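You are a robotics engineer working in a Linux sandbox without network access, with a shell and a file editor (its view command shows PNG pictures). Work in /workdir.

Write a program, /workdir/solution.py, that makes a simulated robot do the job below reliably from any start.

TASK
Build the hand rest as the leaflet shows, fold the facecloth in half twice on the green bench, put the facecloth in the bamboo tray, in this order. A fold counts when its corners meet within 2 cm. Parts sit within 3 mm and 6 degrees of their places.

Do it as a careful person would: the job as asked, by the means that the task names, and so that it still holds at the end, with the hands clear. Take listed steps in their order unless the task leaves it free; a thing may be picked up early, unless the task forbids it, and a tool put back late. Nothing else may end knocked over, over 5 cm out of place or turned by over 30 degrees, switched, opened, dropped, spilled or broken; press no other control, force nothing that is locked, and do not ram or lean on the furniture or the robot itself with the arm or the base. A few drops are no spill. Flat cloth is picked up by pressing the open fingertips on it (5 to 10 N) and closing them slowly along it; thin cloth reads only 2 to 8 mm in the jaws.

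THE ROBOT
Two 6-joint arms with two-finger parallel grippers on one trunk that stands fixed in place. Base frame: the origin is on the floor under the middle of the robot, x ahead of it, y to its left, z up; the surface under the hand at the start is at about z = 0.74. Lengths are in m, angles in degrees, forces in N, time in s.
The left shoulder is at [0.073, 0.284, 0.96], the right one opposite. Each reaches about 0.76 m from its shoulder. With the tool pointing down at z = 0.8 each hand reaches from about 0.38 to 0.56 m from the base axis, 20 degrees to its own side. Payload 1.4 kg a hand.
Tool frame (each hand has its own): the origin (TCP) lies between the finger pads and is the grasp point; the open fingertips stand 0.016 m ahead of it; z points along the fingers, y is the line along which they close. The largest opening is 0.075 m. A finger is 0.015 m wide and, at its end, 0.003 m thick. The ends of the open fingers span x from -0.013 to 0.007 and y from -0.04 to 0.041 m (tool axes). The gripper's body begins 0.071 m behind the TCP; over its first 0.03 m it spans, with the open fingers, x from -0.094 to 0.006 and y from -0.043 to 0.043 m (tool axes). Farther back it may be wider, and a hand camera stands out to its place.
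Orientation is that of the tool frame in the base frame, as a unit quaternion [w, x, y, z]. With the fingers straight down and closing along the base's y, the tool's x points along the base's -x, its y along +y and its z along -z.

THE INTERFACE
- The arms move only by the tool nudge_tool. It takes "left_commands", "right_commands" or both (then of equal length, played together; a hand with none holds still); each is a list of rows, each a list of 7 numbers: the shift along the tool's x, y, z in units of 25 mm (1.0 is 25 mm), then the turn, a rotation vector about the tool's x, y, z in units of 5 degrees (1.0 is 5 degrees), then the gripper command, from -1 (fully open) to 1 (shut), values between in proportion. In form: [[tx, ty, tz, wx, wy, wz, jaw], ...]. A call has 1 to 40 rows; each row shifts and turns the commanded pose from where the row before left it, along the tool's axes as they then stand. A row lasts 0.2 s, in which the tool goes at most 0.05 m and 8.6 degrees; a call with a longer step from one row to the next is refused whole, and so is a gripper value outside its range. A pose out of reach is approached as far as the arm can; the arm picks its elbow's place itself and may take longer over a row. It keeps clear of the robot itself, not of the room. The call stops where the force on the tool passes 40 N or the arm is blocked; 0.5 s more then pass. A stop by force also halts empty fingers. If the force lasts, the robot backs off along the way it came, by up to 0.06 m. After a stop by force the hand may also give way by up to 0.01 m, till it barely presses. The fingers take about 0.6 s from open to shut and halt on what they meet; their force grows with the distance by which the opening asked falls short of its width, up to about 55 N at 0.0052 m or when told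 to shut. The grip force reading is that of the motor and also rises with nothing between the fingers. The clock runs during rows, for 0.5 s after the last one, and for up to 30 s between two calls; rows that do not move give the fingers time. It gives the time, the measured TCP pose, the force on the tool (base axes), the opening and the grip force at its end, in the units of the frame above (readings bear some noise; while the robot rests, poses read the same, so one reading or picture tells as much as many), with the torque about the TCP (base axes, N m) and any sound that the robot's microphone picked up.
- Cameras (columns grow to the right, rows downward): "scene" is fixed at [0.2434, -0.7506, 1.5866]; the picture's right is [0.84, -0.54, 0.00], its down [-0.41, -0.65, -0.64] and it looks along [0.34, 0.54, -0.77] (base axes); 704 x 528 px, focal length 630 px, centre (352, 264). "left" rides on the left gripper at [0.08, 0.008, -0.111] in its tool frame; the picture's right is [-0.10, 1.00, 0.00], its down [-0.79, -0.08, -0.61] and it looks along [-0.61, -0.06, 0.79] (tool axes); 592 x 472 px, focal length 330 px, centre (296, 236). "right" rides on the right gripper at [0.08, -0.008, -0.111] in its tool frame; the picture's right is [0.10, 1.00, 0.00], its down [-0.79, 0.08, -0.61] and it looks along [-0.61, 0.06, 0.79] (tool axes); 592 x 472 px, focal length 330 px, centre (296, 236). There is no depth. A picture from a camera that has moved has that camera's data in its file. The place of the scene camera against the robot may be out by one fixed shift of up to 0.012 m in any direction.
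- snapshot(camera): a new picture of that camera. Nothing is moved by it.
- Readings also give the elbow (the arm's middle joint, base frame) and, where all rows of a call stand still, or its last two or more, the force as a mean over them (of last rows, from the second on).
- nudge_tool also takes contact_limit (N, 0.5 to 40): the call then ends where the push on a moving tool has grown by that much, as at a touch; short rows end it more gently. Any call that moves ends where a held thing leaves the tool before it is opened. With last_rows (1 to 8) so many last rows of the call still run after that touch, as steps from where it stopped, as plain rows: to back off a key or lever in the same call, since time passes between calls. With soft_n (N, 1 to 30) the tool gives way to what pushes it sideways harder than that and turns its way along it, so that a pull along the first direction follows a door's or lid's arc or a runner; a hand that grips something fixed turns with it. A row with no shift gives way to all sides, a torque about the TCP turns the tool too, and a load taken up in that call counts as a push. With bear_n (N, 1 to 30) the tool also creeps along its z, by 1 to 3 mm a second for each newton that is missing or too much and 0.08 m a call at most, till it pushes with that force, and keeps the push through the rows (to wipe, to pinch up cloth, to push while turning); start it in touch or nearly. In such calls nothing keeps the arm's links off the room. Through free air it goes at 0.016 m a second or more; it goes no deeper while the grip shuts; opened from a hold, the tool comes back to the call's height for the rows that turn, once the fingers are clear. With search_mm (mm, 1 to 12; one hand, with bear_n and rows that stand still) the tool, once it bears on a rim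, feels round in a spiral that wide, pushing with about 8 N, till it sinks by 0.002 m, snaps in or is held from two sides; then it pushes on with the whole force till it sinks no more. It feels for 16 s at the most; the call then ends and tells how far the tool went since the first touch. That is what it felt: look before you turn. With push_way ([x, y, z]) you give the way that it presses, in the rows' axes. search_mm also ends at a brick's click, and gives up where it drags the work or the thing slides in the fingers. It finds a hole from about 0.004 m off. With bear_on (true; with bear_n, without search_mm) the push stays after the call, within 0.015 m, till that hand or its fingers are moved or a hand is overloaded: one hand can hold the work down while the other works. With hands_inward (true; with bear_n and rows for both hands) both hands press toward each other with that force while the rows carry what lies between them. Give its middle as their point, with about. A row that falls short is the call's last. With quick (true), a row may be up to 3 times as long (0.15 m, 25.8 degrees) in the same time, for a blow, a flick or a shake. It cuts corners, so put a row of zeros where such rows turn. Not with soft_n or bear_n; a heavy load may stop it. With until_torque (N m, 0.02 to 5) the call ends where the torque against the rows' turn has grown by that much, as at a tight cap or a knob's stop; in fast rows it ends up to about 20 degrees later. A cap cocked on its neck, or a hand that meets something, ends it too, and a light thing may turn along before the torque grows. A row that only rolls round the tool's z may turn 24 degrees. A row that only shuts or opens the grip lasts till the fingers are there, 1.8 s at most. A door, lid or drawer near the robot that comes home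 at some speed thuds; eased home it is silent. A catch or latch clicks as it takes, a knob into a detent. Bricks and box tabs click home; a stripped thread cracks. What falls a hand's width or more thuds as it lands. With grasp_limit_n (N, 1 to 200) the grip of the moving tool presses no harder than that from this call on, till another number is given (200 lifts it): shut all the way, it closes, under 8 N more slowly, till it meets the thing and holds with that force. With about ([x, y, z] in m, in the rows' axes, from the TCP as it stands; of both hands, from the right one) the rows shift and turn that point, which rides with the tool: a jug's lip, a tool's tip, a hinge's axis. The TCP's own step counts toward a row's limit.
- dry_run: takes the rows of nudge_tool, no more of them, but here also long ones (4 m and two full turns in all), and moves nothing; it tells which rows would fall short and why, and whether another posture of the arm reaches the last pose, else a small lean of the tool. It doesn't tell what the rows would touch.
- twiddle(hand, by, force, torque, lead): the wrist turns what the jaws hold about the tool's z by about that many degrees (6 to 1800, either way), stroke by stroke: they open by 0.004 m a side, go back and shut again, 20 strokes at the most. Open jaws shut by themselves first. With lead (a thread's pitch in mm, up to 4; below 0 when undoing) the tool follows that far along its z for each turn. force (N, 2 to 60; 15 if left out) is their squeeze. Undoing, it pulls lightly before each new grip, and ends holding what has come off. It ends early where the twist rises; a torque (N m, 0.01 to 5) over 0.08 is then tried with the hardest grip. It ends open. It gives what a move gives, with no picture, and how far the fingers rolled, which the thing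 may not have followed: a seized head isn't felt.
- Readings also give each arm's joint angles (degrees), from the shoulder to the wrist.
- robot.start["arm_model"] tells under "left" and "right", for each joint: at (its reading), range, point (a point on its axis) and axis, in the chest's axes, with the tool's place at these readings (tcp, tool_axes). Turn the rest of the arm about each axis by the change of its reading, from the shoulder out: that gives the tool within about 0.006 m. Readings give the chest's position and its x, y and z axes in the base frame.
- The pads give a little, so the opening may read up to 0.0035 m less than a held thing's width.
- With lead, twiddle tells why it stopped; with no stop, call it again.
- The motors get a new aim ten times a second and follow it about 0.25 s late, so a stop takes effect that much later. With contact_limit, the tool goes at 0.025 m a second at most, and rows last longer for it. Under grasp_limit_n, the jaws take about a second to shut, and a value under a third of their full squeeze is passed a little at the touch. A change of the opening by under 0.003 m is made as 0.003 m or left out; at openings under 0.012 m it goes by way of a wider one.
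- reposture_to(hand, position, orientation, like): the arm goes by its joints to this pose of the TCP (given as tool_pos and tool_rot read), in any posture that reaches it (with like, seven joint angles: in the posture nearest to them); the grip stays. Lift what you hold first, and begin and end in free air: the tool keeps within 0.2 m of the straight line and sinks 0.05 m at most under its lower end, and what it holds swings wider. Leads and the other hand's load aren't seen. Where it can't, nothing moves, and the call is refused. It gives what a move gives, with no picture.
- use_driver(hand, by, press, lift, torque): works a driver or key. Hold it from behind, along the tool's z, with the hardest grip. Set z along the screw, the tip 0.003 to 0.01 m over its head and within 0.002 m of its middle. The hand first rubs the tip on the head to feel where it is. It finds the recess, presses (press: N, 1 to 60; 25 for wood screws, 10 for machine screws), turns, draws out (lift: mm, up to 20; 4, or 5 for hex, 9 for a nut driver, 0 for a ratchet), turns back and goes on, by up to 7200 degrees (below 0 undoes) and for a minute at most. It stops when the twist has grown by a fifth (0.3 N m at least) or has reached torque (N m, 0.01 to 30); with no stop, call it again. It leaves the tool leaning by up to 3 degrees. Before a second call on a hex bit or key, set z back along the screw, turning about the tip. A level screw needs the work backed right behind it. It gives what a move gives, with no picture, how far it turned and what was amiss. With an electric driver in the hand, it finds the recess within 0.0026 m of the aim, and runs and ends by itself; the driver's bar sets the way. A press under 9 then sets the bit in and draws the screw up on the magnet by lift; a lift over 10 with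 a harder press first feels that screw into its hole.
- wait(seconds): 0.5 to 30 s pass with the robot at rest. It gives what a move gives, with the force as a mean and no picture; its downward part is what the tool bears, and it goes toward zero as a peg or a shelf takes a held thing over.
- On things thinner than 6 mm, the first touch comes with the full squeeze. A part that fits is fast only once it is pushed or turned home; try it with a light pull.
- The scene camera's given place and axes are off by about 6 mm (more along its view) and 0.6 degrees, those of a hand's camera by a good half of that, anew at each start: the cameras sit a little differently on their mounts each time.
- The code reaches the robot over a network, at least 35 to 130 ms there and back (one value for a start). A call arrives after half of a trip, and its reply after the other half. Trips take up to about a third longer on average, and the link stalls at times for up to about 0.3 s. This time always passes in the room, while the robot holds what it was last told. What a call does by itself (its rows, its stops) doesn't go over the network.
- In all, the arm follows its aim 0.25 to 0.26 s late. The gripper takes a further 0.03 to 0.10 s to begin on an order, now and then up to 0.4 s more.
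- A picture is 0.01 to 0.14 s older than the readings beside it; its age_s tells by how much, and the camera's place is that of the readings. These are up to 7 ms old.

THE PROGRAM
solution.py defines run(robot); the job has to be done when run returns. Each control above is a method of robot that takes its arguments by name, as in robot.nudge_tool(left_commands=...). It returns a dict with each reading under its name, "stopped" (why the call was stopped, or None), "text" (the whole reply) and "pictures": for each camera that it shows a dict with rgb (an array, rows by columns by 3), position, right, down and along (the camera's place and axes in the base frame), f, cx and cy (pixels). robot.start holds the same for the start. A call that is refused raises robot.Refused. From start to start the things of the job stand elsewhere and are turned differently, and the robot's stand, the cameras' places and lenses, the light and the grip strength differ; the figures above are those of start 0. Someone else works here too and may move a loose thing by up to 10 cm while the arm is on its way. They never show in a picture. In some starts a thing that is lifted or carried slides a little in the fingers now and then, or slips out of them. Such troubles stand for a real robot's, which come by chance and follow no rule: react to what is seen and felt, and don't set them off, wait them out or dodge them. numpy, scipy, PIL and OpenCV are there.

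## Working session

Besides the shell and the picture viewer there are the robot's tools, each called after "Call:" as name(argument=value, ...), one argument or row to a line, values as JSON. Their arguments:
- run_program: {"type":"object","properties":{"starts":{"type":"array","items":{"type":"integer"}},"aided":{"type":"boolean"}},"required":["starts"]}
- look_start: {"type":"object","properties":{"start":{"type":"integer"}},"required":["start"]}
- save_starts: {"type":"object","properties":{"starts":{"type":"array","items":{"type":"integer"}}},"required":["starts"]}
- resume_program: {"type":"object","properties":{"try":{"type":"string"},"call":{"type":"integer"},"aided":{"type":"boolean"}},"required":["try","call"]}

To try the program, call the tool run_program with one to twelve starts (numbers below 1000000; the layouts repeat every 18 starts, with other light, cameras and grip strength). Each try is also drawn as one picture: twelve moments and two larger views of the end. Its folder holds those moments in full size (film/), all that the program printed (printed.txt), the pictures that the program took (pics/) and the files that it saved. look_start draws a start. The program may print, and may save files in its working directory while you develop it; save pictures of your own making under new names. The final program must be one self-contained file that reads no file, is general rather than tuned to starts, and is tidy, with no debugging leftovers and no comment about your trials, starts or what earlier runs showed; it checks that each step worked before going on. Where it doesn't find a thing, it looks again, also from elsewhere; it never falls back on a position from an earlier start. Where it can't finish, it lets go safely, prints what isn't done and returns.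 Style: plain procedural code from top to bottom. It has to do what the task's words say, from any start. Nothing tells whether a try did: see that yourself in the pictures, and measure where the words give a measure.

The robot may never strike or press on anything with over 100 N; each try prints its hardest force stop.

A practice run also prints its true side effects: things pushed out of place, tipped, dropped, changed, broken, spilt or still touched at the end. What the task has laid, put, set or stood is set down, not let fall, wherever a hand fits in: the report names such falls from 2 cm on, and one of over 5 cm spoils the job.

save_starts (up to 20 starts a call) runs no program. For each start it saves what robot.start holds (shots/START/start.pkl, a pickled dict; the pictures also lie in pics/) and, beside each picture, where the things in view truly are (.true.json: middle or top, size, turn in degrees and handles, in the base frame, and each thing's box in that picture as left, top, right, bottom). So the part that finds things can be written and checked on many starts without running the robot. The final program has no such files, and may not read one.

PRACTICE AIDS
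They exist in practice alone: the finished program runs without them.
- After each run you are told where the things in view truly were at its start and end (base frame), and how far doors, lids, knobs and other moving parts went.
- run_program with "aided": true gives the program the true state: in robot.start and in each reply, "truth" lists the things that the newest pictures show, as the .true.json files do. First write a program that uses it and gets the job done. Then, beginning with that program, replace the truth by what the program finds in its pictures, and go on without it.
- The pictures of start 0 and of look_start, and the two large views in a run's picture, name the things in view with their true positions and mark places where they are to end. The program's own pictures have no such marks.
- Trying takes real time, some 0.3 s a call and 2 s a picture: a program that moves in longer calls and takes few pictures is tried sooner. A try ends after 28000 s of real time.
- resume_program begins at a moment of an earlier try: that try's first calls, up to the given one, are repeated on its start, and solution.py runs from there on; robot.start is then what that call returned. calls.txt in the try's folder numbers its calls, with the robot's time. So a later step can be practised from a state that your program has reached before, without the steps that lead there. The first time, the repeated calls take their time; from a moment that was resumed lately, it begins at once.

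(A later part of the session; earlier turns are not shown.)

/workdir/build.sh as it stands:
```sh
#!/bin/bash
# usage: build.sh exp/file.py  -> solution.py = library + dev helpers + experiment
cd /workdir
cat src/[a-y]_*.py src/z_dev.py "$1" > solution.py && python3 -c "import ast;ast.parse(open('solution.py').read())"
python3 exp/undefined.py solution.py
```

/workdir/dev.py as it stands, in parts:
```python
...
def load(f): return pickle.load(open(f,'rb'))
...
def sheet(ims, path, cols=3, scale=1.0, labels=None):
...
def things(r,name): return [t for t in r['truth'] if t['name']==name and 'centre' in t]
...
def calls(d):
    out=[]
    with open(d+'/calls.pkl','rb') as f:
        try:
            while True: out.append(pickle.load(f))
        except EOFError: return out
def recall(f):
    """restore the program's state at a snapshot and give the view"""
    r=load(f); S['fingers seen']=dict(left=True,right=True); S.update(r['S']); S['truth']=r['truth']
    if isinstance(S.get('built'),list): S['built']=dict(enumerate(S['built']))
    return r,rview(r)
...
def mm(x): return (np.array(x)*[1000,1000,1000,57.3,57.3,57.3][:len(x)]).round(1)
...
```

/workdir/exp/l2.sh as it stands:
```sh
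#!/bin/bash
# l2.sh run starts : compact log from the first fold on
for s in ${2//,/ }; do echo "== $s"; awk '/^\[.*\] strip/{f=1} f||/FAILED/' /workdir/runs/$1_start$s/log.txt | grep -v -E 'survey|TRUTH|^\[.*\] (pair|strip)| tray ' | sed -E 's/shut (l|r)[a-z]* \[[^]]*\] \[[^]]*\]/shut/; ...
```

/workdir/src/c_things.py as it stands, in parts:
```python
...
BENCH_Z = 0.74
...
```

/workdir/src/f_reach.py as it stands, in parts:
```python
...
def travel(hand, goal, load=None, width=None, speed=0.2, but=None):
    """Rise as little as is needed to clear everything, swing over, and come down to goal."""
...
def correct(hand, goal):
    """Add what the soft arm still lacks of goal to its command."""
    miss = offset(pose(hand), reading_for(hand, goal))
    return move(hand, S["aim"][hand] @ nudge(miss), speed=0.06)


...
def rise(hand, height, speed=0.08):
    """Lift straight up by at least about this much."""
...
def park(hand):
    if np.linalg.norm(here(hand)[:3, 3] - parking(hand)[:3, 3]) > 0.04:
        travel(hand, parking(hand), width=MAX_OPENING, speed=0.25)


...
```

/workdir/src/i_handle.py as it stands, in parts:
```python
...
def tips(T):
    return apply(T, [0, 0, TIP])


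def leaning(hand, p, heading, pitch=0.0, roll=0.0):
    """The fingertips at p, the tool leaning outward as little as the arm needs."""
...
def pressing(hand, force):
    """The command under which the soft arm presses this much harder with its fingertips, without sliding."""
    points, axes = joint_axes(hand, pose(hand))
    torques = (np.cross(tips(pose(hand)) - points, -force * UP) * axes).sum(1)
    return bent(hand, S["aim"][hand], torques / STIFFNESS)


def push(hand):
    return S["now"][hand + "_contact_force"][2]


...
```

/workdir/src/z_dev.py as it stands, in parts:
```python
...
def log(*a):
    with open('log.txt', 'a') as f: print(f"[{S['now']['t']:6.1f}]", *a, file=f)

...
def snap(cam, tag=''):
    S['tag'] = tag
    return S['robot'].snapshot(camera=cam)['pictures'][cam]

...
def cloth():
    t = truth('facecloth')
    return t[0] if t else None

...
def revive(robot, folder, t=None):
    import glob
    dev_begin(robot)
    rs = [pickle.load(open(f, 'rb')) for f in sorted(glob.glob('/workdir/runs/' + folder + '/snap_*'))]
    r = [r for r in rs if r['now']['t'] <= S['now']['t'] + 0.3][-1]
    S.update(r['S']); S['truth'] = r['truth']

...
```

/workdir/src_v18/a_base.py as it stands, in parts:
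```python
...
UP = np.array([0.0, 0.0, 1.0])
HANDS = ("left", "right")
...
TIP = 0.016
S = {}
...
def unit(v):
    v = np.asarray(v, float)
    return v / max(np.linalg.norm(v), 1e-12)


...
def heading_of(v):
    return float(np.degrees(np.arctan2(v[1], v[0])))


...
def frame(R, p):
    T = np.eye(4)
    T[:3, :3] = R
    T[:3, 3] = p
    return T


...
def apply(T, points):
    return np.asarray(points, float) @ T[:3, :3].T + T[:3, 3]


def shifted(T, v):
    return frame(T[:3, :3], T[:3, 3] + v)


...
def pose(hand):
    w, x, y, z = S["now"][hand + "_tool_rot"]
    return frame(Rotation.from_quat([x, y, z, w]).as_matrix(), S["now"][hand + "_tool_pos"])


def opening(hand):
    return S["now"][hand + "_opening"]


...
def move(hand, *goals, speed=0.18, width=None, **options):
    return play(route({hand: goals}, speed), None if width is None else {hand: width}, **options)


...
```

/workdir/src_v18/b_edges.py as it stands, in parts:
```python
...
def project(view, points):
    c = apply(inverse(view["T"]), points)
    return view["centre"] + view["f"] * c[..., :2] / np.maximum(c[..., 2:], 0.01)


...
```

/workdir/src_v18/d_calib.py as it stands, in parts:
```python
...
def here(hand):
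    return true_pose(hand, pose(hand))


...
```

```bash
cd /workdir; W=900 exp/l2.sh 032 23,22,19,33,3; FOLDS="(0,)" python3 exp/f3.py 032 23,22,19,33,8,12,16,2,14; cat exp/v13.py; cat dev.py
```

```text
== 23
 seize left 7 [2.5 2.5]; shut 0.0059; seize right 2 [-5 5]; shut 0.0031; marks [([4.5, -10.0], 0.0023), ([-2.5, -5.0], 0.0031)]; cut short: ["the arm can't take that pose from this posture; short by 0.004 m and 0.0 degrees"]; landed; FAILED Traceback (most recent call last):; File "solution.py", line 2130, in run; job(robot); ~~~^^^^^^^; File "solution.py", line 2110, in job; ^^^^^^^;NameError: name 'box_log' is not defined. Did you mean: 'box_of'?;;

== 22
 seize left 8 [5 2.5]; shut 0.0046; seize right 2 [-2.5 15 ]; replanned 5; shut 0.0032; marks [([32.0, 37.5], 0.0046), ([32.5, -5.0], 0.003)]; landed; FAILED Traceback (most recent call last):; File "solution.py", line 2130, in run; job(robot); ~~~^^^^^^^; File "solution.py", line 2110, in job; ^^^^^^^;NameError: name 'box_log' is not defined. Did you mean: 'box_of'?;;

== 19
 seize left 6 [-5 0]; shut 0.0022; seize right 41 [5 7.5]; replanned 7; shut 0.0041; marks [([-11.9, -3.5], 0.0022), ([2.5, 2.5], 0.0037)]; landed; FAILED Traceback (most recent call last):; File "solution.py", line 2130, in run; job(robot); ~~~^^^^^^^; File "solution.py", line 2110, in job; ^^^^^^^;NameError: name 'box_log' is not defined. Did you mean: 'box_of'?;;

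== 33
 seize left 7 [-2.5 15 ]; shut 0.0036; seize right 6 [10 12.5]; replanned 8; shut 0.0033; marks [([-14.4, 14.0], 0.003), ([5.0, 12.5], 0.003)]; landed; FAILED Traceback (most recent call last):; File "solution.py", line 2130, in run; job(robot); ~~~^^^^^^^; File "solution.py", line 2110, in job; ^^^^^^^;NameError: name 'box_log' is not defined. Did you mean: 'box_of'?;;

== 3
 seize left 2 [-5 0]; shut 0.0074; seize right 5 [ 7.5 12.5]; replanned 9; shut 0.0062; cut short: stopped in row 22 (left hand): the held thing left the tool; the commanded pose is now the; FAILED Traceback (most recent call last):; File "solution.py", line 2130, in run; job(robot); ~~~^^^^^^^; File "solution.py", line 2110, in job; ^^^^^^^;NameError: name 'box_log' is not defined. Did you mean: 'box_of'?;;

fold 1 : seen-C2true | tips-held(bottom/outer) at over | mark moved | held-mark at over
23 r ( 10,-36,  1) ( 16,  6, -7) ( 22, -4,  0) (  5,-28, 22)   l ( 21,-46,  1) (-22,-10,-33) ( 17,-21,  0) ( 10, -6, 50)   
22 r (  6,  6,  1) ( 22,  5, -7) (  7,  0,  0) (  4,  7, 19)   l (  8, -3,  1) ( -6, -4,-13) (  8, -9,  0) ( -7, 23, 20)   
19 r ( 21, 15,  1) ( 27,  6, -1) (  2, -6,  0) ( 18, 23, 13)   l ( 11,  7, -1) ( -7,  2,-10) (  1, -4,  0) (  3, 21, 16)   
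33 r (  4, 29, -2) ( 35, -8,  2) ( -1,-12,  0) ( -1, 55,  8)   l (-10, 17, -2) (  0,  8,  8) ( -1, -5, -1) ( -6, 24,  9)   
8 r ( -1, 12,  1) (  2, 14, -3) (  2, -6,  0) ( 21, 13, 13)   l ( 11,  2,-11) (-13,  6, -8) (  4,-10, -8) (  7, 18, 15)   
12 r ( 18,  2, -8) ( 38,  7,  1) (  4, -3,  0) (  2,  5,  3)   l ( 12, -2,  0) (  3, -2, -5) (  4,-22,  0) ( -4, 34, 13)   
16 r ( 11,  9,  0) ( 21, 15,-14) ( -1,  0, -1) ( 15,  4, 25)   l (  9,  4, -2) ( -1, -1, -9) (  0, -6, -1) ( -3, 22, 17)   
2 r (  7,  8, -2) ( 17,  6, -1) (  1, -4, -2) ( 17, 14, 12)   l (  6, -3, -9) (-12, -4,-14) (  2,-12, -1) (  1, 22, 12)   
14 r ( -8,  4, -3) ( 10,  9,-13) (  1, -2,  0) (  3,  7, 18)   l (-10,  2, -7) (-15, -1,-15) (  1, -3,  0) ( -5, 19, 17)   
# hand pictures with the true corners: v13.py run starts tag[:k][,tag...] [half]
exec(open('/workdir/dev.py').read())
ims=[];labels=[]; tags=sys.argv[3].split(','); H=int(sys.argv[4]) if len(sys.argv)>4 else 0
for s in sys.argv[2].split(','):
    fs=sorted(glob.glob(f'/workdir/runs/{sys.argv[1]}_start{s}/snap_*'))
    for tag in tags:
        name,_,k=tag.partition(':'); m=[f for f in fs if f.endswith('_'+name+'.pkl')]
        try: f=m[int(k or -1)]
        except IndexError: ims.append(np.zeros((10,10,3),np.uint8)); labels.append(''); continue
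        r=load(f); S.update(r['S']); S['now']=r['now']; v=hand_view(r['cam'],r['pic']); im=v['rgb'].copy(); c=things(r,'facecloth')
        if c:
            u=project(v,np.array(c[0]['own_corners']))
            if H:
                m=np.median(u,0); im=cv2.resize(cv2.getRectSubPix(im,(2*H,2*H),tuple(map(float,m))),(400,400),interpolation=cv2.INTER_CUBIC); u=(u-m)*200/H+200
            for p in u: cv2.circle(im,tuple(np.clip(p,-9999,9999).round().astype(int).tolist()),2,(0,0,255),-1)
        ims.append(im); labels.append(f'{s} {tag}')
sheet(ims,'/workdir/pics/a.png',int(os.environ.get('COLS',len(tags))),float(os.environ.get('SC',1)),labels)
import glob, pickle, json, sys, os
src=''.join(open(f).read() for f in sorted(glob.glob('/workdir/src/[a-y]_*.py')))
exec(compile(src,'lib','exec'))
np.set_printoptions(precision=4, suppress=True, linewidth=200)
def load(f): return pickle.load(open(f,'rb'))
def start(s): return load(f'/workdir/shots/{s}/start.pkl')
class _R: pass
_r=_R(); _r.start=start(0); begin(_r); start_filter(_r.start)
def sheet(ims, path, cols=3, scale=1.0, labels=None):
    h=max(i.shape[0] for i in ims); w=max(i.shape[1] for i in ims)
    rows=(len(ims)+cols-1)//cols
    M=np.zeros((rows*h,cols*w,3),np.uint8)
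    for k,i in enumerate(ims):
        if i.ndim==2: i=np.dstack([i]*3)
        M[(k//cols)*h:(k//cols)*h+i.shape[0],(k%cols)*w:(k%cols)*w+i.shape[1]]=i
        if labels: cv2.putText(M,str(labels[k]),((k%cols)*w+4,(k//cols)*h+int(14/scale)),cv2.FONT_HERSHEY_SIMPLEX,0.45/scale,(255,255,0),max(1,int(1/scale)))
    if scale!=1: M=cv2.resize(M,None,fx=scale,fy=scale,interpolation=cv2.INTER_AREA if scale<1 else cv2.INTER_CUBIC)
    cv2.imwrite(path,M[...,::-1])
def tframe(t): return frame(turn(UP,t['yaw']), t['centre'])
def things(r,name): return [t for t in r['truth'] if t['name']==name and 'centre' in t]
def rview(r):
    S['now']=r['now']
    return view_of(r['pic']) if r['cam']=='scene' else hand_view(r['cam'],r['pic'])
def restart(s):
    st=start(s) if isinstance(s,int) else s
    _r.start=st; begin(_r); start_filter(st)
def draw(v, items, k=2, rows=None, mask=False):
    im=cv2.resize(v['rgb'],None,fx=k,fy=k,interpolation=cv2.INTER_CUBIC)
    if mask:
        cs,_=cv2.findContours(cv2.resize(v['free'],None,fx=k,fy=k,interpolation=cv2.INTER_NEAREST),cv2.RETR_LIST,cv2.CHAIN_APPROX_NONE); cv2.drawContours(im,cs,-1,(255,0,255),1)
    for it in items:
        X,u,a,b=seen_edges(v,it[0],it[1],it[2] if len(it)>2 else [])
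        for q in u: cv2.circle(im,tuple(np.round(((q+0.5)*k-0.5)*16).astype(int)),int(16*max(1,k/2)),it[3] if len(it)>3 else (0,60,255),-1,cv2.LINE_AA,4)
    return im[:int(rows*k)] if rows else im
NAME={'brass leg':'leg','walnut bridge':'bridge','wrist cushion':'cushion'}
def calls(d):
    out=[]
    with open(d+'/calls.pkl','rb') as f:
        try:
            while True: out.append(pickle.load(f))
        except EOFError: return out
def recall(f):
    """restore the program's state at a snapshot and give the view"""
    r=load(f); S['fingers seen']=dict(left=True,right=True); S.update(r['S']); S['truth']=r['truth']
    if isinstance(S.get('built'),list): S['built']=dict(enumerate(S['built']))
    return r,rview(r)
def log(*a): pass
def mm(x): return (np.array(x)*[1000,1000,1000,57.3,57.3,57.3][:len(x)]).round(1)
def in_tray(k): return []
def off_truth(*a): return ''
def show(*a): pass
S.update(loose=[],built={},bamboo={})
```

```bash
cd /workdir; rm -f pics/a.png; ls runs/032_start23 | grep snap | tail -16; grep TRUTH runs/032_start23/log.txt | tail -7 | cut -c1-200; COLS=2 SC=1 python3 exp/v13.py 032 23 right_find_marks,left_find_marks,right_landing:0,left_landing:0
```

```text
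snap_033_left_hover.pkl
snap_034_right_hover.pkl
snap_035_scene_pinched.pkl
snap_036_scene_hang.pkl
snap_037_scene_laid.pkl
snap_038_left_find_marks.pkl
snap_039_right_find_marks.pkl
snap_040_right_landing.pkl
snap_041_left_landing.pkl
snap_042_right_landing.pkl
snap_043_left_landing.pkl
snap_044_scene_over.pkl
snap_045_right_landing.pkl
snap_046_scene_opened.pkl
snap_047_scene_folded.pkl
snap_048_left_survey.pkl
[ 272.4] TRUTH state open 1.0 top 0.755 [[337, 360, 743], [243, 76, 743], [529, -8, 744], [611, 267, 755]] sides [299, 298, 287, 290] 
[ 307.9] TRUTH pinched open 0.98 top 0.758 [[350, 355, 754], [258, 85, 754], [519, -11, 744], [609, 272, 754]] sides [285, 278, 297, 272] 
[ 314.8] TRUTH hang open 0.16 top 1.065 [[573, 98, 1065], [303, 76, 1055], [286, 113, 770], [580, 119, 771]] sides [271, 288, 294, 295] 
[ 320.7] TRUTH laid open 0.58 top 0.813 [[578, 196, 813], [303, 180, 799], [288, 121, 743], [582, 126, 743]] sides [276, 83, 294, 99] 
[ 328.4] TRUTH over open 0.45 top 0.793 [[609, 99, 793], [314, 89, 765], [310, 117, 743], [599, 105, 743]] sides [296, 36, 289, 51] 
[ 330.3] TRUTH opened open 0.45 top 0.769 [[606, 69, 769], [313, 79, 754], [309, 118, 743], [599, 104, 743]] sides [294, 41, 290, 44] 
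[ 332.5] TRUTH folded open 0.44 top 0.765 [[600, 59, 765], [313, 79, 754], [309, 118, 743], [595, 96, 743]] sides [288, 41, 287, 43] 
```

View /workdir/pics/a.png

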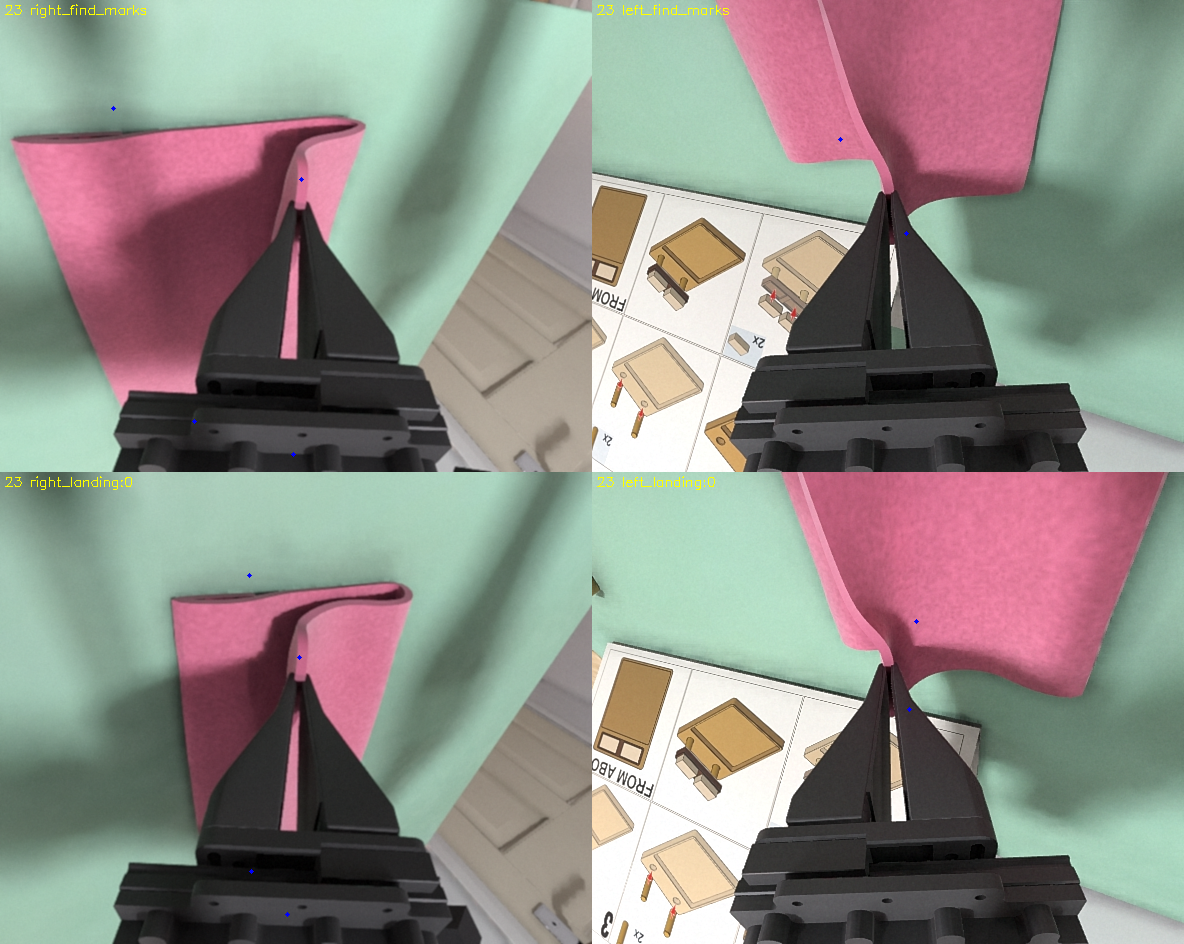

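```bash
cd /workdir; cat > exp/f5.py <<'EOF'
# bottom edge at hang / laid relative to the hands, fold 1
exec(open('/workdir/dev.py').read())
for run in sys.argv[1].split(','):
  for d in sorted(glob.glob(f'/workdir/runs/{run}_start*')):
    fs=sorted(glob.glob(d+'/snap_*'))
    i=[k for k,f in enumerate(fs) if f.endswith('scene_hang.pkl')]
    if not i: continue
    i=[k for k in i if fs[k-1].endswith('scene_pinched.pkl') and fs[k+1].endswith('scene_laid.pkl')]
    if not i: continue
    out=[]
    for k in (i[0],i[0]+1):
        r=load(fs[k]); S.update(r['S']); S['now']=r['now']
        c=things(r,'facecloth')
        if not c: break
        C=np.array(c[0]['own_corners'])
        if k==i[0]:
            tl,tr=tips(here('left')),tips(here('right')); ahead=unit((tl-tr)*[1,1,0]); left=np.cross(UP,ahead)
            low=np.argsort(C[:,2])[:2]; low=low[np.argsort(C[low]@ahead)]
            high=np.argsort(C[:,2])[2:]; high=high[np.argsort(C[high]@ahead)]
            M=np.array([ahead,left,UP]); o=tr*[1,1,0]+BENCH_Z*UP
            out.append(('tips z',round((tr[2]-BENCH_Z)*1000),round((tl[2]-BENCH_Z)*1000),'w',round((tl-tr)@ahead*1000),'held',((C[high]-[tr,tl])@M.T*1000).round().astype(int).tolist()))
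        out.append(((C[low]-o)@M.T*1000).round().astype(int).tolist())
    print(d[-11:],*out)
EOF
python3 exp/f5.py 031,032
```

```text
/031_start0 ('tips z', 305, 307, 'w', 234, 'held', [[-23, -9, 4], [12, 13, 12]]) [[-14, 11, 18], [275, -16, 50]] [[-12, 3, 3], [282, 20, 3]]
/031_start1 ('tips z', 300, 302, 'w', 240, 'held', [[-29, -6, 5], [3, 9, 21]]) [[-1, 60, 18], [284, -13, 36]] [[-7, 60, 11], [279, 2, 3]]
031_start13 ('tips z', 300, 303, 'w', 239, 'held', [[-10, -3, 5], [18, 14, 17]]) [[19, -12, 17], [307, 33, 49]] [[19, 6, 16], [308, 44, 5]]
031_start15 ('tips z', 309, 306, 'w', 233, 'held', [[-9, -4, -5], [19, 2, 19]]) [[-22, 2, 25], [274, -20, 38]] [[-28, 3, 3], [269, 1, 11]]
/031_start3 ('tips z', 304, 301, 'w', 233, 'held', [[-6, -8, 13], [19, 3, 10]]) [[-33, 13, 33], [256, -24, 38]] [[-28, -5, 3], [268, -4, 3]]
/031_start4 ('tips z', 303, 301, 'w', 244, 'held', [[-22, -4, 7], [11, 23, 23]]) [[-9, -6, 19], [286, 17, 32]] [[-12, -2, 3], [281, 12, 3]]
/031_start5 ('tips z', 306, 301, 'w', 241, 'held', [[-17, 1, 11], [10, 21, 14]]) [[-45, 5, 30], [247, 2, 24]] [[-44, 15, 5], [247, 15, 15]]
/031_start6 ('tips z', 301, 308, 'w', 219, 'held', [[-22, -8, 14], [13, -3, 19]]) [[-44, -16, 32], [247, 2, 29]] [[-47, 2, 15], [247, -3, 5]]
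/031_start7 ('tips z', 306, 307, 'w', 242, 'held', [[-15, 6, 2], [11, 12, 16]]) [[-38, 8, 39], [253, -21, 32]] [[-43, 23, 3], [249, -2, 12]]
/031_start8 ('tips z', 304, 304, 'w', 229, 'held', [[-33, -13, 2], [7, 2, 14]]) [[-27, 4, 13], [261, -31, 35]] [[-29, -1, 3], [263, -6, 14]]
/031_start9 ('tips z', 308, 302, 'w', 247, 'held', [[-8, 2, 1], [15, 4, 9]]) [[-30, -37, 48], [260, 4, 27]] [[-28, 1, 3], [265, -2, 4]]
032_start12 ('tips z', 308, 307, 'w', 231, 'held', [[-43, -1, 3], [-2, 3, 6]]) [[-10, -3, 20], [278, 2, 64]] [[-13, 11, 12], [280, 29, 4]]
032_start14 ('tips z', 308, 307, 'w', 251, 'held', [[-11, 0, 16], [6, 5, 12]]) [[-1, -30, 31], [284, 11, 42]] [[-10, 1, 7], [283, 13, 11]]
032_start16 ('tips z', 306, 309, 'w', 243, 'held', [[-27, -12, 15], [-4, 4, 12]]) [[-34, 8, 30], [260, -10, 35]] [[-37, 14, 4], [258, 2, 6]]
032_start19 ('tips z', 315, 305, 'w', 232, 'held', [[-32, 1, -1], [2, 0, 17]]) [[-60, -14, 47], [235, 2, 27]] [[-48, 4, 3], [246, -3, 5]]
/032_start2 ('tips z', 309, 304, 'w', 236, 'held', [[-22, 0, 2], [7, 7, 18]]) [[-50, 7, 38], [241, -24, 30]] [[-47, 14, 6], [245, -2, 13]]
032_start22 ('tips z', 307, 308, 'w', 225, 'held', [[-29, -8, 10], [5, 7, 12]]) [[-10, -1, 26], [281, -15, 72]] [[-8, -2, 3], [285, 49, 3]]
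032_start23 ('tips z', 307, 306, 'w', 245, 'held', [[-23, -3, 8], [2, 17, 19]]) [[-40, 34, 30], [254, 38, 31]] [[-38, 42, 3], [256, 45, 3]]
032_start33 ('tips z', 308, 307, 'w', 224, 'held', [[-41, 8, -1], [10, -6, 15]]) [[-35, -22, 40], [255, -38, 61]] [[-32, -7, 6], [260, 7, 6]]
/032_start8 ('tips z', 305, 308, 'w', 247, 'held', [[-12, -9, 3], [9, -4, 15]]) [[-48, 20, 52], [241, -4, 30]] [[-48, 34, 3], [246, 14, 15]]
```

```bash
cd /workdir; for s in 19 22 8 12; do echo == $s; grep "TRUTH\|miss" runs/032_start$s/log.txt | tail -5 | cut -c1-150; done; rm -f pics/a.png; cat exp/v12.py | head -20; python3 exp/v12.py 032 19,22,8 over,opened,folded 90
```

```text
== 19
[ 331.8] TRUTH laid open 0.58 top 0.817 [[564, 277, 809], [296, 255, 805], [283, 146, 743], [575, 175, 745]] sides [269, 126, 293, 121] 
[ 338.9]   miss [([4.9, 0.6, 1.9], 0.0022), ([-5.8, -1.2, -2.3], 0.0037)]
[ 338.9] TRUTH over open 0.5 top 0.772 [[577, 192, 761], [302, 164, 756], [286, 140, 743], [576, 171, 745]] sides [276, 32, 292, 26] 
[ 340.6] TRUTH opened open 0.52 top 0.766 [[581, 172, 749], [306, 124, 766], [281, 138, 743], [573, 172, 744]] sides [280, 37, 294, 9] 
[ 342.9] TRUTH folded open 0.52 top 0.76 [[581, 173, 750], [305, 119, 757], [281, 138, 743], [573, 172, 744]] sides [281, 34, 294, 10] 
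== 22
[ 292.1] TRUTH laid open 0.59 top 0.811 [[622, 149, 743], [330, 96, 743], [309, 196, 799], [569, 211, 800]] sides [297, 117, 260, 100] 
[ 299.1]   miss [([5.9, 2.2, 2.5], 0.0046), ([-7.3, -1.4, -2.0], 0.0032)]
[ 299.1] TRUTH over open 0.48 top 0.773 [[631, 141, 743], [337, 97, 743], [340, 105, 762], [620, 162, 763]] sides [297, 21, 286, 31] 
[ 300.8] TRUTH opened open 0.5 top 0.773 [[627, 138, 743], [337, 96, 743], [344, 90, 750], [623, 149, 772]] sides [293, 12, 286, 31] 
[ 303.1] TRUTH folded open 0.52 top 0.759 [[628, 138, 743], [337, 96, 743], [344, 90, 750], [630, 112, 754]] sides [294, 12, 287, 28] 
== 8
[ 299.8] TRUTH laid open 0.58 top 0.808 [[580, 186, 808], [310, 184, 792], [267, 125, 743], [561, 104, 755]] sides [270, 88, 295, 99] 
[ 306.9]   miss [([3.3, -1.0, -0.8], 0.0024), ([-4.7, 0.6, 0.3], 0.0032)]
[ 306.9] TRUTH over open 0.5 top 0.768 [[573, 111, 762], [290, 130, 756], [268, 119, 743], [564, 94, 747]] sides [284, 28, 297, 24] 
[ 308.8] TRUTH opened open 0.51 top 0.763 [[570, 84, 751], [279, 100, 755], [268, 117, 743], [563, 88, 745]] sides [291, 24, 296, 10] 
[ 310.9] TRUTH folded open 0.52 top 0.763 [[568, 83, 754], [279, 100, 755], [269, 117, 743], [562, 88, 746]] sides [290, 23, 294, 11] 
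== 12
[ 348.2] TRUTH laid open 0.61 top 0.812 [[630, 88, 744], [340, 43, 752], [300, 132, 792], [574, 158, 800]] sides [294, 105, 275, 106] 
[ 355.0]   miss [([1.4, 0.4, 1.2], 0.0029), ([-3.8, -3.0, -2.7], 0.0023)]
[ 355.0] TRUTH over open 0.52 top 0.767 [[637, 67, 744], [344, 41, 752], [345, 46, 755], [628, 100, 757]] sides [294, 6, 288, 37] 
[ 356.7] TRUTH opened open 0.53 top 0.768 [[650, 72, 744], [355, 36, 748], [364, 38, 752], [649, 85, 768]] sides [297, 10, 289, 27] 
[ 358.8] TRUTH folded open 0.53 top 0.764 [[649, 71, 744], [355, 36, 748], [364, 38, 752], [651, 81, 764]] sides [296, 10, 290, 22] 
# scene crops round the cloth: v12.py run starts tags(last occurrences, comma) [half size]
exec(open('/workdir/dev.py').read())
ims=[];labels=[]; tags=sys.argv[3].split(','); H=int(sys.argv[4]) if len(sys.argv)>4 else 80
for s in sys.argv[2].split(','):
    fs=sorted(glob.glob(f'/workdir/runs/{sys.argv[1]}_start{s}/snap_*'))
    for tag in tags:
        name,_,k=tag.partition(':'); m=[f for f in fs if f.endswith('scene_'+name+'.pkl')]
        try: r=load(m[int(k or -1)])
        except IndexError: ims.append(np.zeros((10,10,3),np.uint8)); labels.append(''); continue
        v=view_of(r['pic']); c=things(r,'facecloth')
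        u=project(v,np.array([c[0]['centre']]))[0] if c else np.array([300,250])
        ims.append(cv2.resize(cv2.getRectSubPix(v['rgb'],(2*H,2*H),tuple(map(float,u))),(300,300),interpolation=cv2.INTER_CUBIC)); labels.append(f'{s} {tag}')
sheet(ims,'/workdir/pics/a.png',len(tags),1.0,labels)
```

View /workdir/pics/a.png

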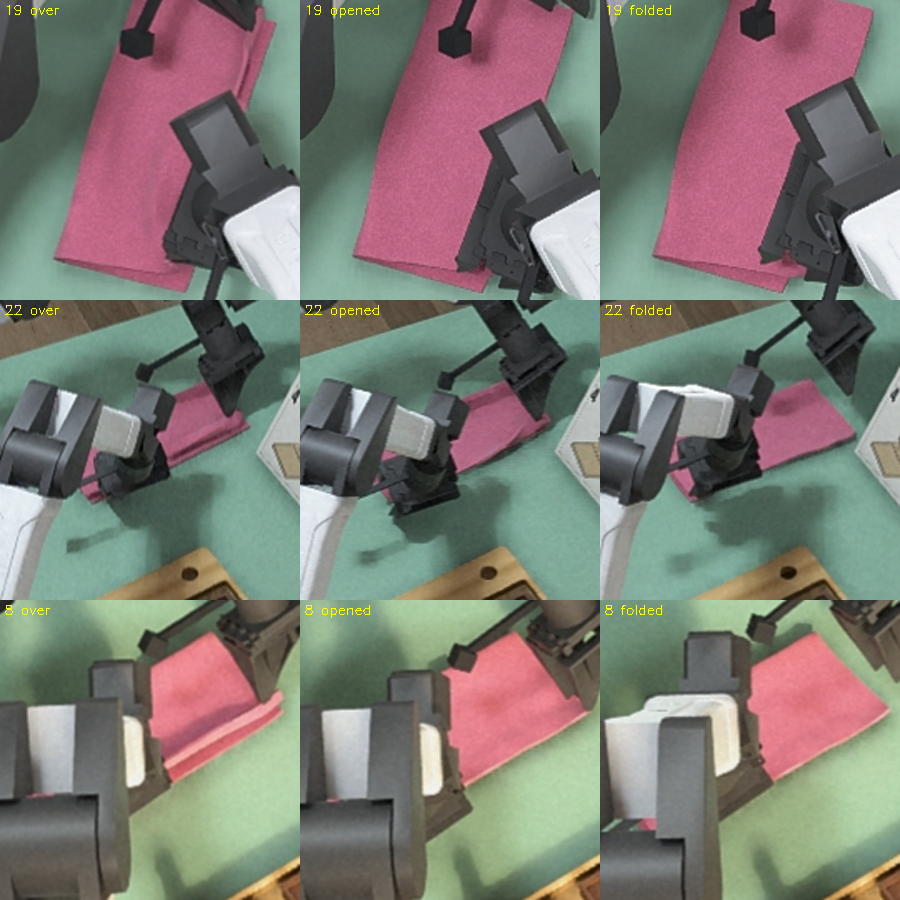

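```bash
cd /workdir; cat > exp/f6.py <<'EOF'
# fold 1: where the pinch took the cloth against where the edge ends
exec(open('/workdir/dev.py').read())
from scipy.spatial.transform import Rotation
def P(rep,h):
    w,x,y,z=rep[h+'_tool_rot']; return frame(Rotation.from_quat([x,y,z,w]).as_matrix(),rep[h+'_tool_pos'])
for run in sys.argv[1].split(','):
  for d in sorted(glob.glob(f'/workdir/runs/{run}_start*')):
    fs=sorted(glob.glob(d+'/snap_*'))
    i=[k for k,f in enumerate(fs) if f.endswith('scene_hang.pkl') and fs[k-1].endswith('scene_pinched.pkl') and fs[k+1].endswith('scene_laid.pkl')]
    if not i: continue
    i=i[0]
    try:
        io=[k for k in range(i,len(fs)) if fs[k].endswith('scene_over.pkl')][0]; iff=[k for k in range(i,len(fs)) if fs[k].endswith('scene_folded.pkl')][0]
    except IndexError: continue
    if io>iff: continue
    cs=calls(d)
    def at(k):
        r=load(fs[k]); S.update(r['S']); S['now']=r['now']; return r,np.array(things(r,'facecloth')[0]['own_corners'])
    r,Co=at(io); T={h:tips(here(h)) for h in HANDS}; op={h:opening(h) for h in HANDS}
    r,Cf=at(iff); r,Ch=at(i); high=np.argsort(Ch[:,2])[2:]
    for h in ('right','left'):
        k=high[np.argmin(np.linalg.norm(Ch[high]-tips(here(h)),axis=1))] if True else 0
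        r,_=at(i); k=high[np.argmin(np.linalg.norm(Ch[high]-tips(here(h)),axis=1))]
        ko=[j for j in high if j!=k][0]; km=[j for j in ((k+1)%4,(k-1)%4) if j!=ko][0]
        kh=[j for j in range(i) if fs[j].endswith(h+'_hover.pkl')][-1]
        r,C0=at(kh); t0=r['now']['t']
        e=unit((C0[ko]-C0[k])*[1,1,0]); n=unit((C0[km]-C0[k])*[1,1,0])
        # the call in which the fingers shut
        seq=[j for j,c in enumerate(cs) if c['reply']['t']>t0 and c['reply'][h+'_opening']<0.012][0]
        S['now']=cs[seq-1]['reply']; A=here(h); w=opening(h)
        f=[apply(A,[0,s*w/2,TIP]) for s in (1,-1)]; inner=max(f,key=lambda p:p@n)
        a=unit((Cf[ko]-Cf[k])*[1,1,0]); lf=np.cross(UP,a)*(1 if h=='right' else -1)
        print(d[-11:],h[0],'inner(edge,in)',mm([(inner-C0[k])@e,(inner-C0[k])@n]),'cz',round((C0[k,2]-BENCH_Z)*1000),'open',cs[seq]['reply'][h+'_opening'],op[h],'| tips-final',mm([(T[h]-Cf[k])@a,(T[h]-Cf[k])@lf]),'z',round((Cf[k,2]-BENCH_Z)*1000),'| top-low',mm([(Cf[k]-Cf[km])@a,(Cf[k]-Cf[km])@lf]), 'low moved',mm([(Cf[km]-Co[km])@a,(Cf[km]-Co[km])@lf]))
EOF
python3 exp/f6.py 031,032 | sed -E 's/ +/ /g'
```

```text
/031_start0 r inner(edge,in) [23.2 22.9] cz 11 open 0.0022 0.002 | tips-final [26.6 10.3] z 9 | top-low [ 3.3 18.7] low moved [-0.9 -4.9]
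/031_start0 l inner(edge,in) [24.6 29. ] cz 3 open 0.004 0.004 | tips-final [20.3 28.5] z 14 | top-low [ 7.5 -7.8] low moved [-1.3 1.8]
/031_start1 r inner(edge,in) [31.3 26.2] cz 3 open 0.0064 0.0023 | tips-final [32.8 60.9] z 29 | top-low [-15.5 15.5] low moved [ 11.6 -44.4]
/031_start1 l inner(edge,in) [17.7 24.7] cz 6 open 0.0061 0.0023 | tips-final [19.3 11.2] z 21 | top-low [-3.2 37.9] low moved [-1.1 2. ]
031_start13 r inner(edge,in) [21. 8.4] cz 3 open 0.0072 0.0023 | tips-final [ 5.7 14.4] z 12 | top-low [ 8.8 18.2] low moved [-0.8 -6. ]
031_start13 l inner(edge,in) [23.5 13.7] cz 3 open 0.0049 0.0026 | tips-final [36.3 9.9] z 22 | top-low [-1.7 12. ] low moved [-1.9 -0.6]
031_start15 r inner(edge,in) [27.9 13.9] cz 3 open 0.0025 0.0025 | tips-final [23.7 34. ] z 20 | top-low [17.9 4.1] low moved [-11.6 -12.8]
031_start15 l inner(edge,in) [21.1 6.5] cz 3 open 0.0025 0.0025 | tips-final [18.3 29.6] z 13 | top-low [-5.1 6.2] low moved [11.6 -3.4]
/031_start3 r inner(edge,in) [24.5 17.8] cz 5 open 0.0022 0.0019 | tips-final [ 9.8 29. ] z 9 | top-low [14.7 11.1] low moved [ 0.7 -9.2]
/031_start3 l inner(edge,in) [20.7 18.4] cz 3 open 0.0029 0.0029 | tips-final [21.8 34.2] z 10 | top-low [ 3.4 -2.6] low moved [ 0.7 -5. ]
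/031_start4 r inner(edge,in) [26.3 24.3] cz 5 open 0.0025 0.0025 | tips-final [19.9 17.3] z 9 | top-low [ 8.4 18.2] low moved [-1. -6.]
/031_start4 l inner(edge,in) [20.4 29.5] cz 3 open 0.0067 0.0025 | tips-final [22.2 7.8] z 15 | top-low [ 2.1 12.4] low moved [ 0.3 -0.9]
/031_start5 r inner(edge,in) [24.7 30.1] cz 4 open 0.0024 0.0024 | tips-final [22.7 21.4] z 9 | top-low [15.8 3.3] low moved [ -2.1 -11.8]
/031_start5 l inner(edge,in) [23.2 41.2] cz 3 open 0.008 0.0024 | tips-final [5.7 4.5] z 19 | top-low [-10.7 3.2] low moved [ 0.9 -4.9]
/031_start6 r inner(edge,in) [31.3 23.3] cz 4 open 0.0025 0.0025 | tips-final [31.7 21.3] z 10 | top-low [ 4.8 10.7] low moved [-3.1 -1.8]
/031_start6 l inner(edge,in) [22.9 4.7] cz 4 open 0.0079 0.0025 | tips-final [20.6 33.1] z 18 | top-low [-0.1 2. ] low moved [1. 0.1]
/031_start7 r inner(edge,in) [26.6 24.6] cz 4 open 0.0027 0.0025 | tips-final [24.7 34.6] z 17 | top-low [16.1 -0.2] low moved [ -5.6 -18.4]
/031_start7 l inner(edge,in) [22.7 22.7] cz 3 open 0.0061 0.0024 | tips-final [13.7 20.6] z 14 | top-low [-7.3 2. ] low moved [ 6.8 -5.1]
/031_start8 r inner(edge,in) [32.5 20.1] cz 7 open 0.0024 0.0021 | tips-final [28. 17.9] z 9 | top-low [ 3. 19.] low moved [-1. 0.]
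/031_start8 l inner(edge,in) [13.1 27.6] cz 3 open 0.0084 0.0024 | tips-final [16.7 21.3] z 12 | top-low [-6. 6.] low moved [2. 0.]
/031_start9 r inner(edge,in) [20.9 17.6] cz 3 open 0.0046 0.0027 | tips-final [10.7 24.8] z 21 | top-low [10.7 12.1] low moved [-0.7 -8. ]
/031_start9 l inner(edge,in) [27.9 10.6] cz 3 open 0.0027 0.0027 | tips-final [27.2 14.9] z 19 | top-low [-2.4 6.6] low moved [-0.6 -2.2]
032_start12 r inner(edge,in) [32.8 36.1] cz 3 open 0.0075 0.0023 | tips-final [20.6 18.4] z 12 | top-low [9.2 0.6] low moved [10.1 -6.6]
032_start12 l inner(edge,in) [24.7 36.3] cz 3 open 0.0031 0.0029 | tips-final [17.1 20. ] z 24 | top-low [-3.5 9.6] low moved [-12.5 2.2]
032_start14 r inner(edge,in) [23.7 12.5] cz 3 open 0.0025 0.0024 | tips-final [ 6.8 16.6] z 17 | top-low [ 7.8 -2. ] low moved [-1.9 1.2]
032_start14 l inner(edge,in) [23.1 11.2] cz 3 open 0.0024 0.0024 | tips-final [21.9 23.2] z 15 | top-low [-2.7 -2.4] low moved [ 1.4 -2.9]
032_start16 r inner(edge,in) [32.7 30.6] cz 8 open 0.0023 0.0023 | tips-final [25.8 24.1] z 7 | top-low [ 8.2 -5.8] low moved [2. 0.1]
032_start16 l inner(edge,in) [19.2 31. ] cz 3 open 0.0029 0.0027 | tips-final [10.5 20.6] z 10 | top-low [-4.9 3.1] low moved [-2.1 -2.9]
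032_start19 r inner(edge,in) [38.9 37.8] cz 3 open 0.0041 0.0037 | tips-final [33.4 47.9] z 17 | top-low [ 19.9 -23.3] low moved [-5.3 -1. ]
032_start19 l inner(edge,in) [20.3 27.5] cz 3 open 0.0022 0.0022 | tips-final [ 6.8 21.7] z 10 | top-low [-8. -0.6] low moved [2.8 1.6]
/032_start2 r inner(edge,in) [32.7 24.9] cz 3 open 0.0038 0.0034 | tips-final [27.6 30.2] z 17 | top-low [ 9.8 -3.5] low moved [-2.4 -7.9]
/032_start2 l inner(edge,in) [24.4 28.1] cz 3 open 0.0023 0.0023 | tips-final [16.3 19.1] z 15 | top-low [-5. 0.8] low moved [-1. -1.]
032_start22 r inner(edge,in) [32.8 24.6] cz 3 open 0.0032 0.0032 | tips-final [18.5 22. ] z 10 | top-low [ 6.5 -6.5] low moved [-0.1 -1. ]
032_start22 l inner(edge,in) [15.3 36.3] cz 6 open 0.0046 0.0046 | tips-final [11.4 46.3] z 14 | top-low [ -0. -26.1] low moved [ 3.2 -2.8]
032_start23 r inner(edge,in) [26.1 27.6] cz 3 open 0.0031 0.0031 | tips-final [16.2 17.1] z 14 | top-low [ 6.7 -38.6] low moved [-1.1 0.9]
032_start23 l inner(edge,in) [21.1 41.1] cz 3 open 0.0059 0.0023 | tips-final [15.6 29.8] z 25 | top-low [ -7.6 -36.6] low moved [ 3.4 -9.3]
032_start33 r inner(edge,in) [32.2 22.6] cz 3 open 0.0033 0.003 | tips-final [62.5 6. ] z 36 | top-low [-5.3 54.8] low moved [-20.1 -15.7]
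032_start33 l inner(edge,in) [ 7.7 14.3] cz 3 open 0.0036 0.003 | tips-final [-24.3 -12. ] z 15 | top-low [11. 45.7] low moved [17.6 -1.9]
/032_start8 r inner(edge,in) [31.5 16.1] cz 3 open 0.0053 0.0032 | tips-final [11.6 44.6] z 15 | top-low [ 11. -16.4] low moved [ 1.1 -1.9]
/032_start8 l inner(edge,in) [13. 20.1] cz 3 open 0.0063 0.0024 | tips-final [ 9.9 34.5] z 14 | top-low [-6.3 -4.6] low moved [ 1.6 -6.1]
```

```bash
cd /workdir; cat > exp/v14.py <<'EOF'
# rectified close views of the strip's near right corner in the hover before fold 2
exec(open('/workdir/dev.py').read())
ims=[];labels=[]
for d in sorted(glob.glob(f'/workdir/runs/{sys.argv[1]}_start*')):
    fs=sorted(glob.glob(d+'/snap_*'))
    i=[k for k,f in enumerate(fs) if f.endswith('scene_folded.pkl')]
    if not i: continue
    m=[f for f in fs[i[0]:] if f.endswith('right_hover.pkl')]
    if not m: continue
    r,v=recall(m[0]); C=np.array(things(r,'facecloth')[0]['own_corners'])
    N=C[np.argsort(C[:,0])[:2]]; c=N.mean(0); u=project(v,N); mid=u.mean(0)
    im=cv2.resize(cv2.getRectSubPix(v['rgb'],(140,140),tuple(map(float,mid))),(350,350),interpolation=cv2.INTER_CUBIC)
    for p,z in zip((u-mid)*2.5+175,np.argsort(np.argsort(N[:,2]))): cv2.circle(im,tuple(p.round().astype(int).tolist()),2,(0,0,255) if z else (255,255,0),-1)
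    ims.append(im); labels.append(d[-8:])
sheet(ims,'/workdir/pics/a.png',4,1.0,labels)
EOF
rm -f pics/a.png; python3 exp/v14.py 031; grep -n "def top_view" -A14 src/*.py | head -30; tail -3 runs/032_start19/calls.txt
```

```text
src/b_edges.py:212:def top_view(view, z, low, high, step):
src/b_edges.py-213-    """The picture laid out on the level plane at height z (rows along x, columns along y), and what of it is seen."""
src/b_edges.py-214-    grid = np.stack(np.meshgrid(np.arange(low[0], high[0], step), np.arange(low[1], high[1], step), [z], indexing="ij"), -1)[:, :, 0]
src/b_edges.py-215-    pixels, rays = project(view, grid), grid - view["T"][:3, 3]
src/b_edges.py-216-    steep = (rays @ view["T"][:3, 2] > 0.02) & (-rays[..., 2] > 0.4 * np.linalg.norm(rays, axis=2))
src/b_edges.py-217-    return grid, pixels, (sample(view["free"], pixels, nearest=True) > 0) & steep
183 351.9 s snapshot
184 359.0 s nudge_tool
185 359.1 s snapshot
```

View /workdir/pics/a.png

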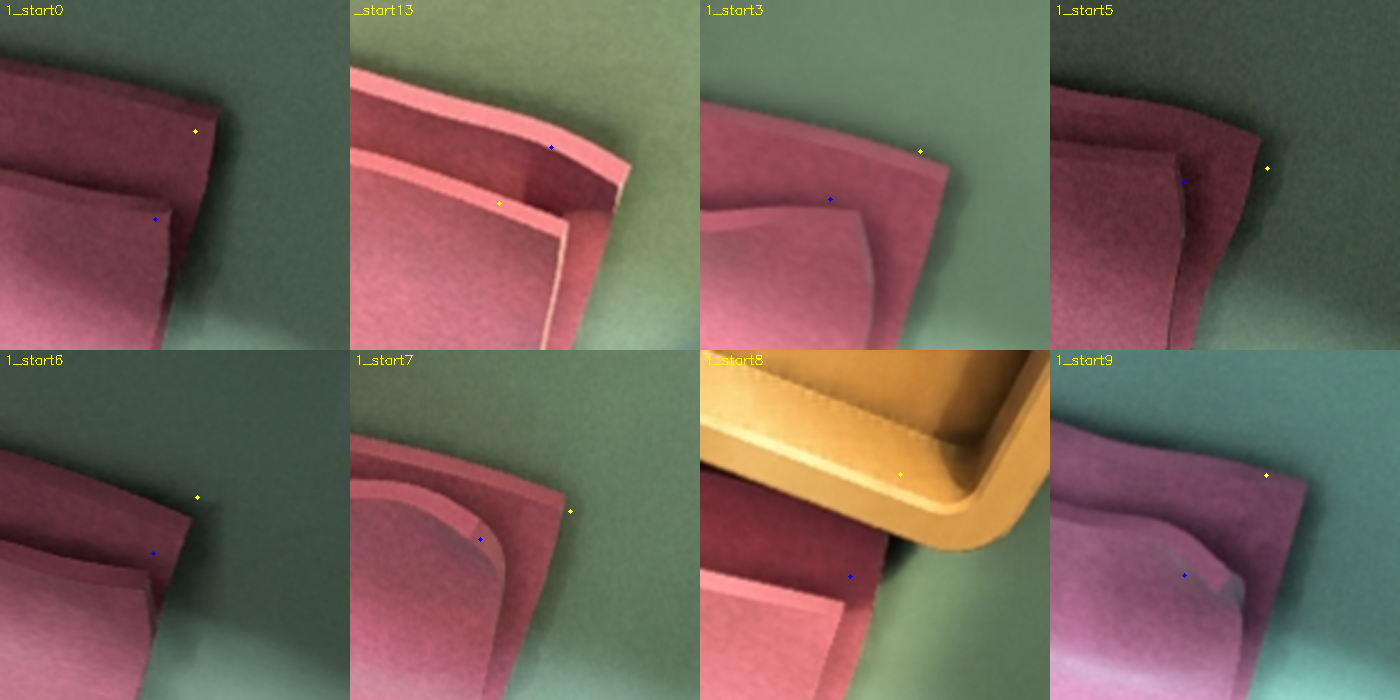

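```bash
cd /workdir; cat > exp/e23.py <<'EOF'

def touch_down(hand, T, force):
    for height in (0.025, 0.016):
        correct(hand, shifted(T, height * UP))
    free = push(hand)
    for step in (0.008, 0.005, 0.005, 0.005, 0.005, 0.005, 0.005):
        before = pose(hand)[2, 3]
        move(hand, shifted(S["aim"][hand], -step * UP), speed=0.04)
        log('   down', round((tips(here(hand))[2] - BENCH_Z) * 1000, 1), round(push(hand), 1), round((before - pose(hand)[2, 3]) * 1000, 1))
        if push(hand) > max(free, 0) + 1.5 and before - pose(hand)[2, 3] < step - 0.0025:
            break
    if force: move(hand, pressing(hand, force), speed=0.04)

def corners_now():
    snap('scene', 'x'); return np.array(cloth()['own_corners'])

def trial(hand, top, low, shift, force, width, inset=(0.02, 0.025)):
    C = corners_now()
    ahead = unit((C[3] - C[2]) * [1, 1, 0]); left = np.cross(UP, ahead)
    p = C[top] + inset[0] * ahead * (1 if hand == 'right' else -1) + inset[1] * left; p[2] = BENCH_Z + 0.006
    T = leaning(hand, p, heading_of(left) if hand == 'right' else heading_of(ahead))
    travel(hand, shifted(T, 0.05 * UP), width=width)
    snap(hand, 'before')
    touch_down(hand, T, force)
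    a = tips(here(hand)); C1 = corners_now()
    d = shift[0] * ahead + shift[1] * left
    move(hand, shifted(S['aim'][hand], d), speed=0.03)
    move(hand, shifted(S['aim'][hand], d - (tips(here(hand)) - a) * [1, 1, 0]), speed=0.03)
    b = tips(here(hand)); C2 = corners_now(); f = S['now'][hand + '_contact_force']
    rise(hand, 0.04); C3 = corners_now(); snap(hand, 'after')
    M = np.array([ahead, left, UP])
    log('TRIAL', hand, shift, force, width, 'tips', mm(M @ (b - a)), f, 'top', mm(M @ (C1 - C)[top]), mm(M @ (C2 - C)[top]), mm(M @ (C3 - C)[top]), 'low', mm(M @ (C2 - C)[low]), mm(M @ (C3 - C)[low]), '=> N', mm(M @ (C3[1] - C3[2])), 'F', mm(M @ (C3[0] - C3[3])))

def run(robot):
    try:
        revive(robot, '032_start19')
        S['aim'] = {h: pose(h) for h in HANDS}
        park('left')
        trial('right', 1, 2, (0, 0.02), 0, 0.0, (0.02, 0.04))
        trial('right', 1, 2, (0, 0.02), 2, 0.0)
        trial('right', 1, 2, (-0.012, -0.015), 0, 0.0)
        trial('right', 1, 2, (0, 0.015), 0, 0.03)
        trial('right', 1, 2, (0, -0.015), 3, 0.03)
        park('right')
        trial('left', 0, 3, (0, 0.015), 0, 0.0)
        trial('left', 0, 3, (0, -0.015), 0, 0.0)
    except Exception as e:
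        import traceback
        log('FAILED', traceback.format_exc()[-700:])
EOF
./build.sh exp/e23.py
```

```text
(no output)
```

Call:
resume_program(
  try="032_start19",
  call=185,
  aided=true,
)

```text
start 19: the program ran to its end; ended at 491 s after 131 calls; force stops 0; side effects: none; picture: runs/033_start19/film.png
truly, at the start (base frame, m): walnut bridge middle [0.42, -0.159, 0.756], turned 22.0 degrees; brass leg middle [0.424, -0.308, 0.782], turned -159.0 degrees; brass leg middle [0.508, -0.276, 0.782], turned -159.0 degrees; wrist cushion middle [0.394, -0.251, 0.759], turned 19.0 degrees; wrist cushion middle [0.501, -0.21, 0.759], turned 23.0 degrees; facecloth middle [0.492, 0.267, 0.756], its own corners [[0.464, 0.291, 0.743], [0.378, 0.243, 0.75], [0.595, 0.233, 0.743], [0.546, 0.401, 0.745]], 43% lying open; green bench top [0.527, 0.047, 0.74], turned -90.0 degrees; bamboo tray top [0.44, -0.211, 0.747], turned 21.0 degrees; bamboo tray middle [0.429, -0.182, 0.751], turned 21.0 degrees
truly, at the end (base frame, m): walnut bridge middle [0.42, -0.159, 0.756], turned 22.0 degrees; brass leg middle [0.424, -0.308, 0.782], turned -159.0 degrees; brass leg middle [0.508, -0.276, 0.782], turned -159.0 degrees; wrist cushion middle [0.394, -0.251, 0.759], turned 19.0 degrees; wrist cushion middle [0.501, -0.21, 0.759], turned 23.0 degrees; facecloth middle [0.415, 0.213, 0.746], its own corners [[0.573, 0.163, 0.75], [0.286, 0.114, 0.751], [0.27, 0.139, 0.743], [0.567, 0.162, 0.744]], 53% lying open; green bench top [0.527, 0.047, 0.74], turned -90.0 degrees; bamboo tray top [0.44, -0.211, 0.747], turned 21.0 degrees; bamboo tray middle [0.429, -0.182, 0.751], turned 21.0 degrees; hand rest leaflet middle [0.754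, -0.126, 0.873], turned -86.0 degrees
```

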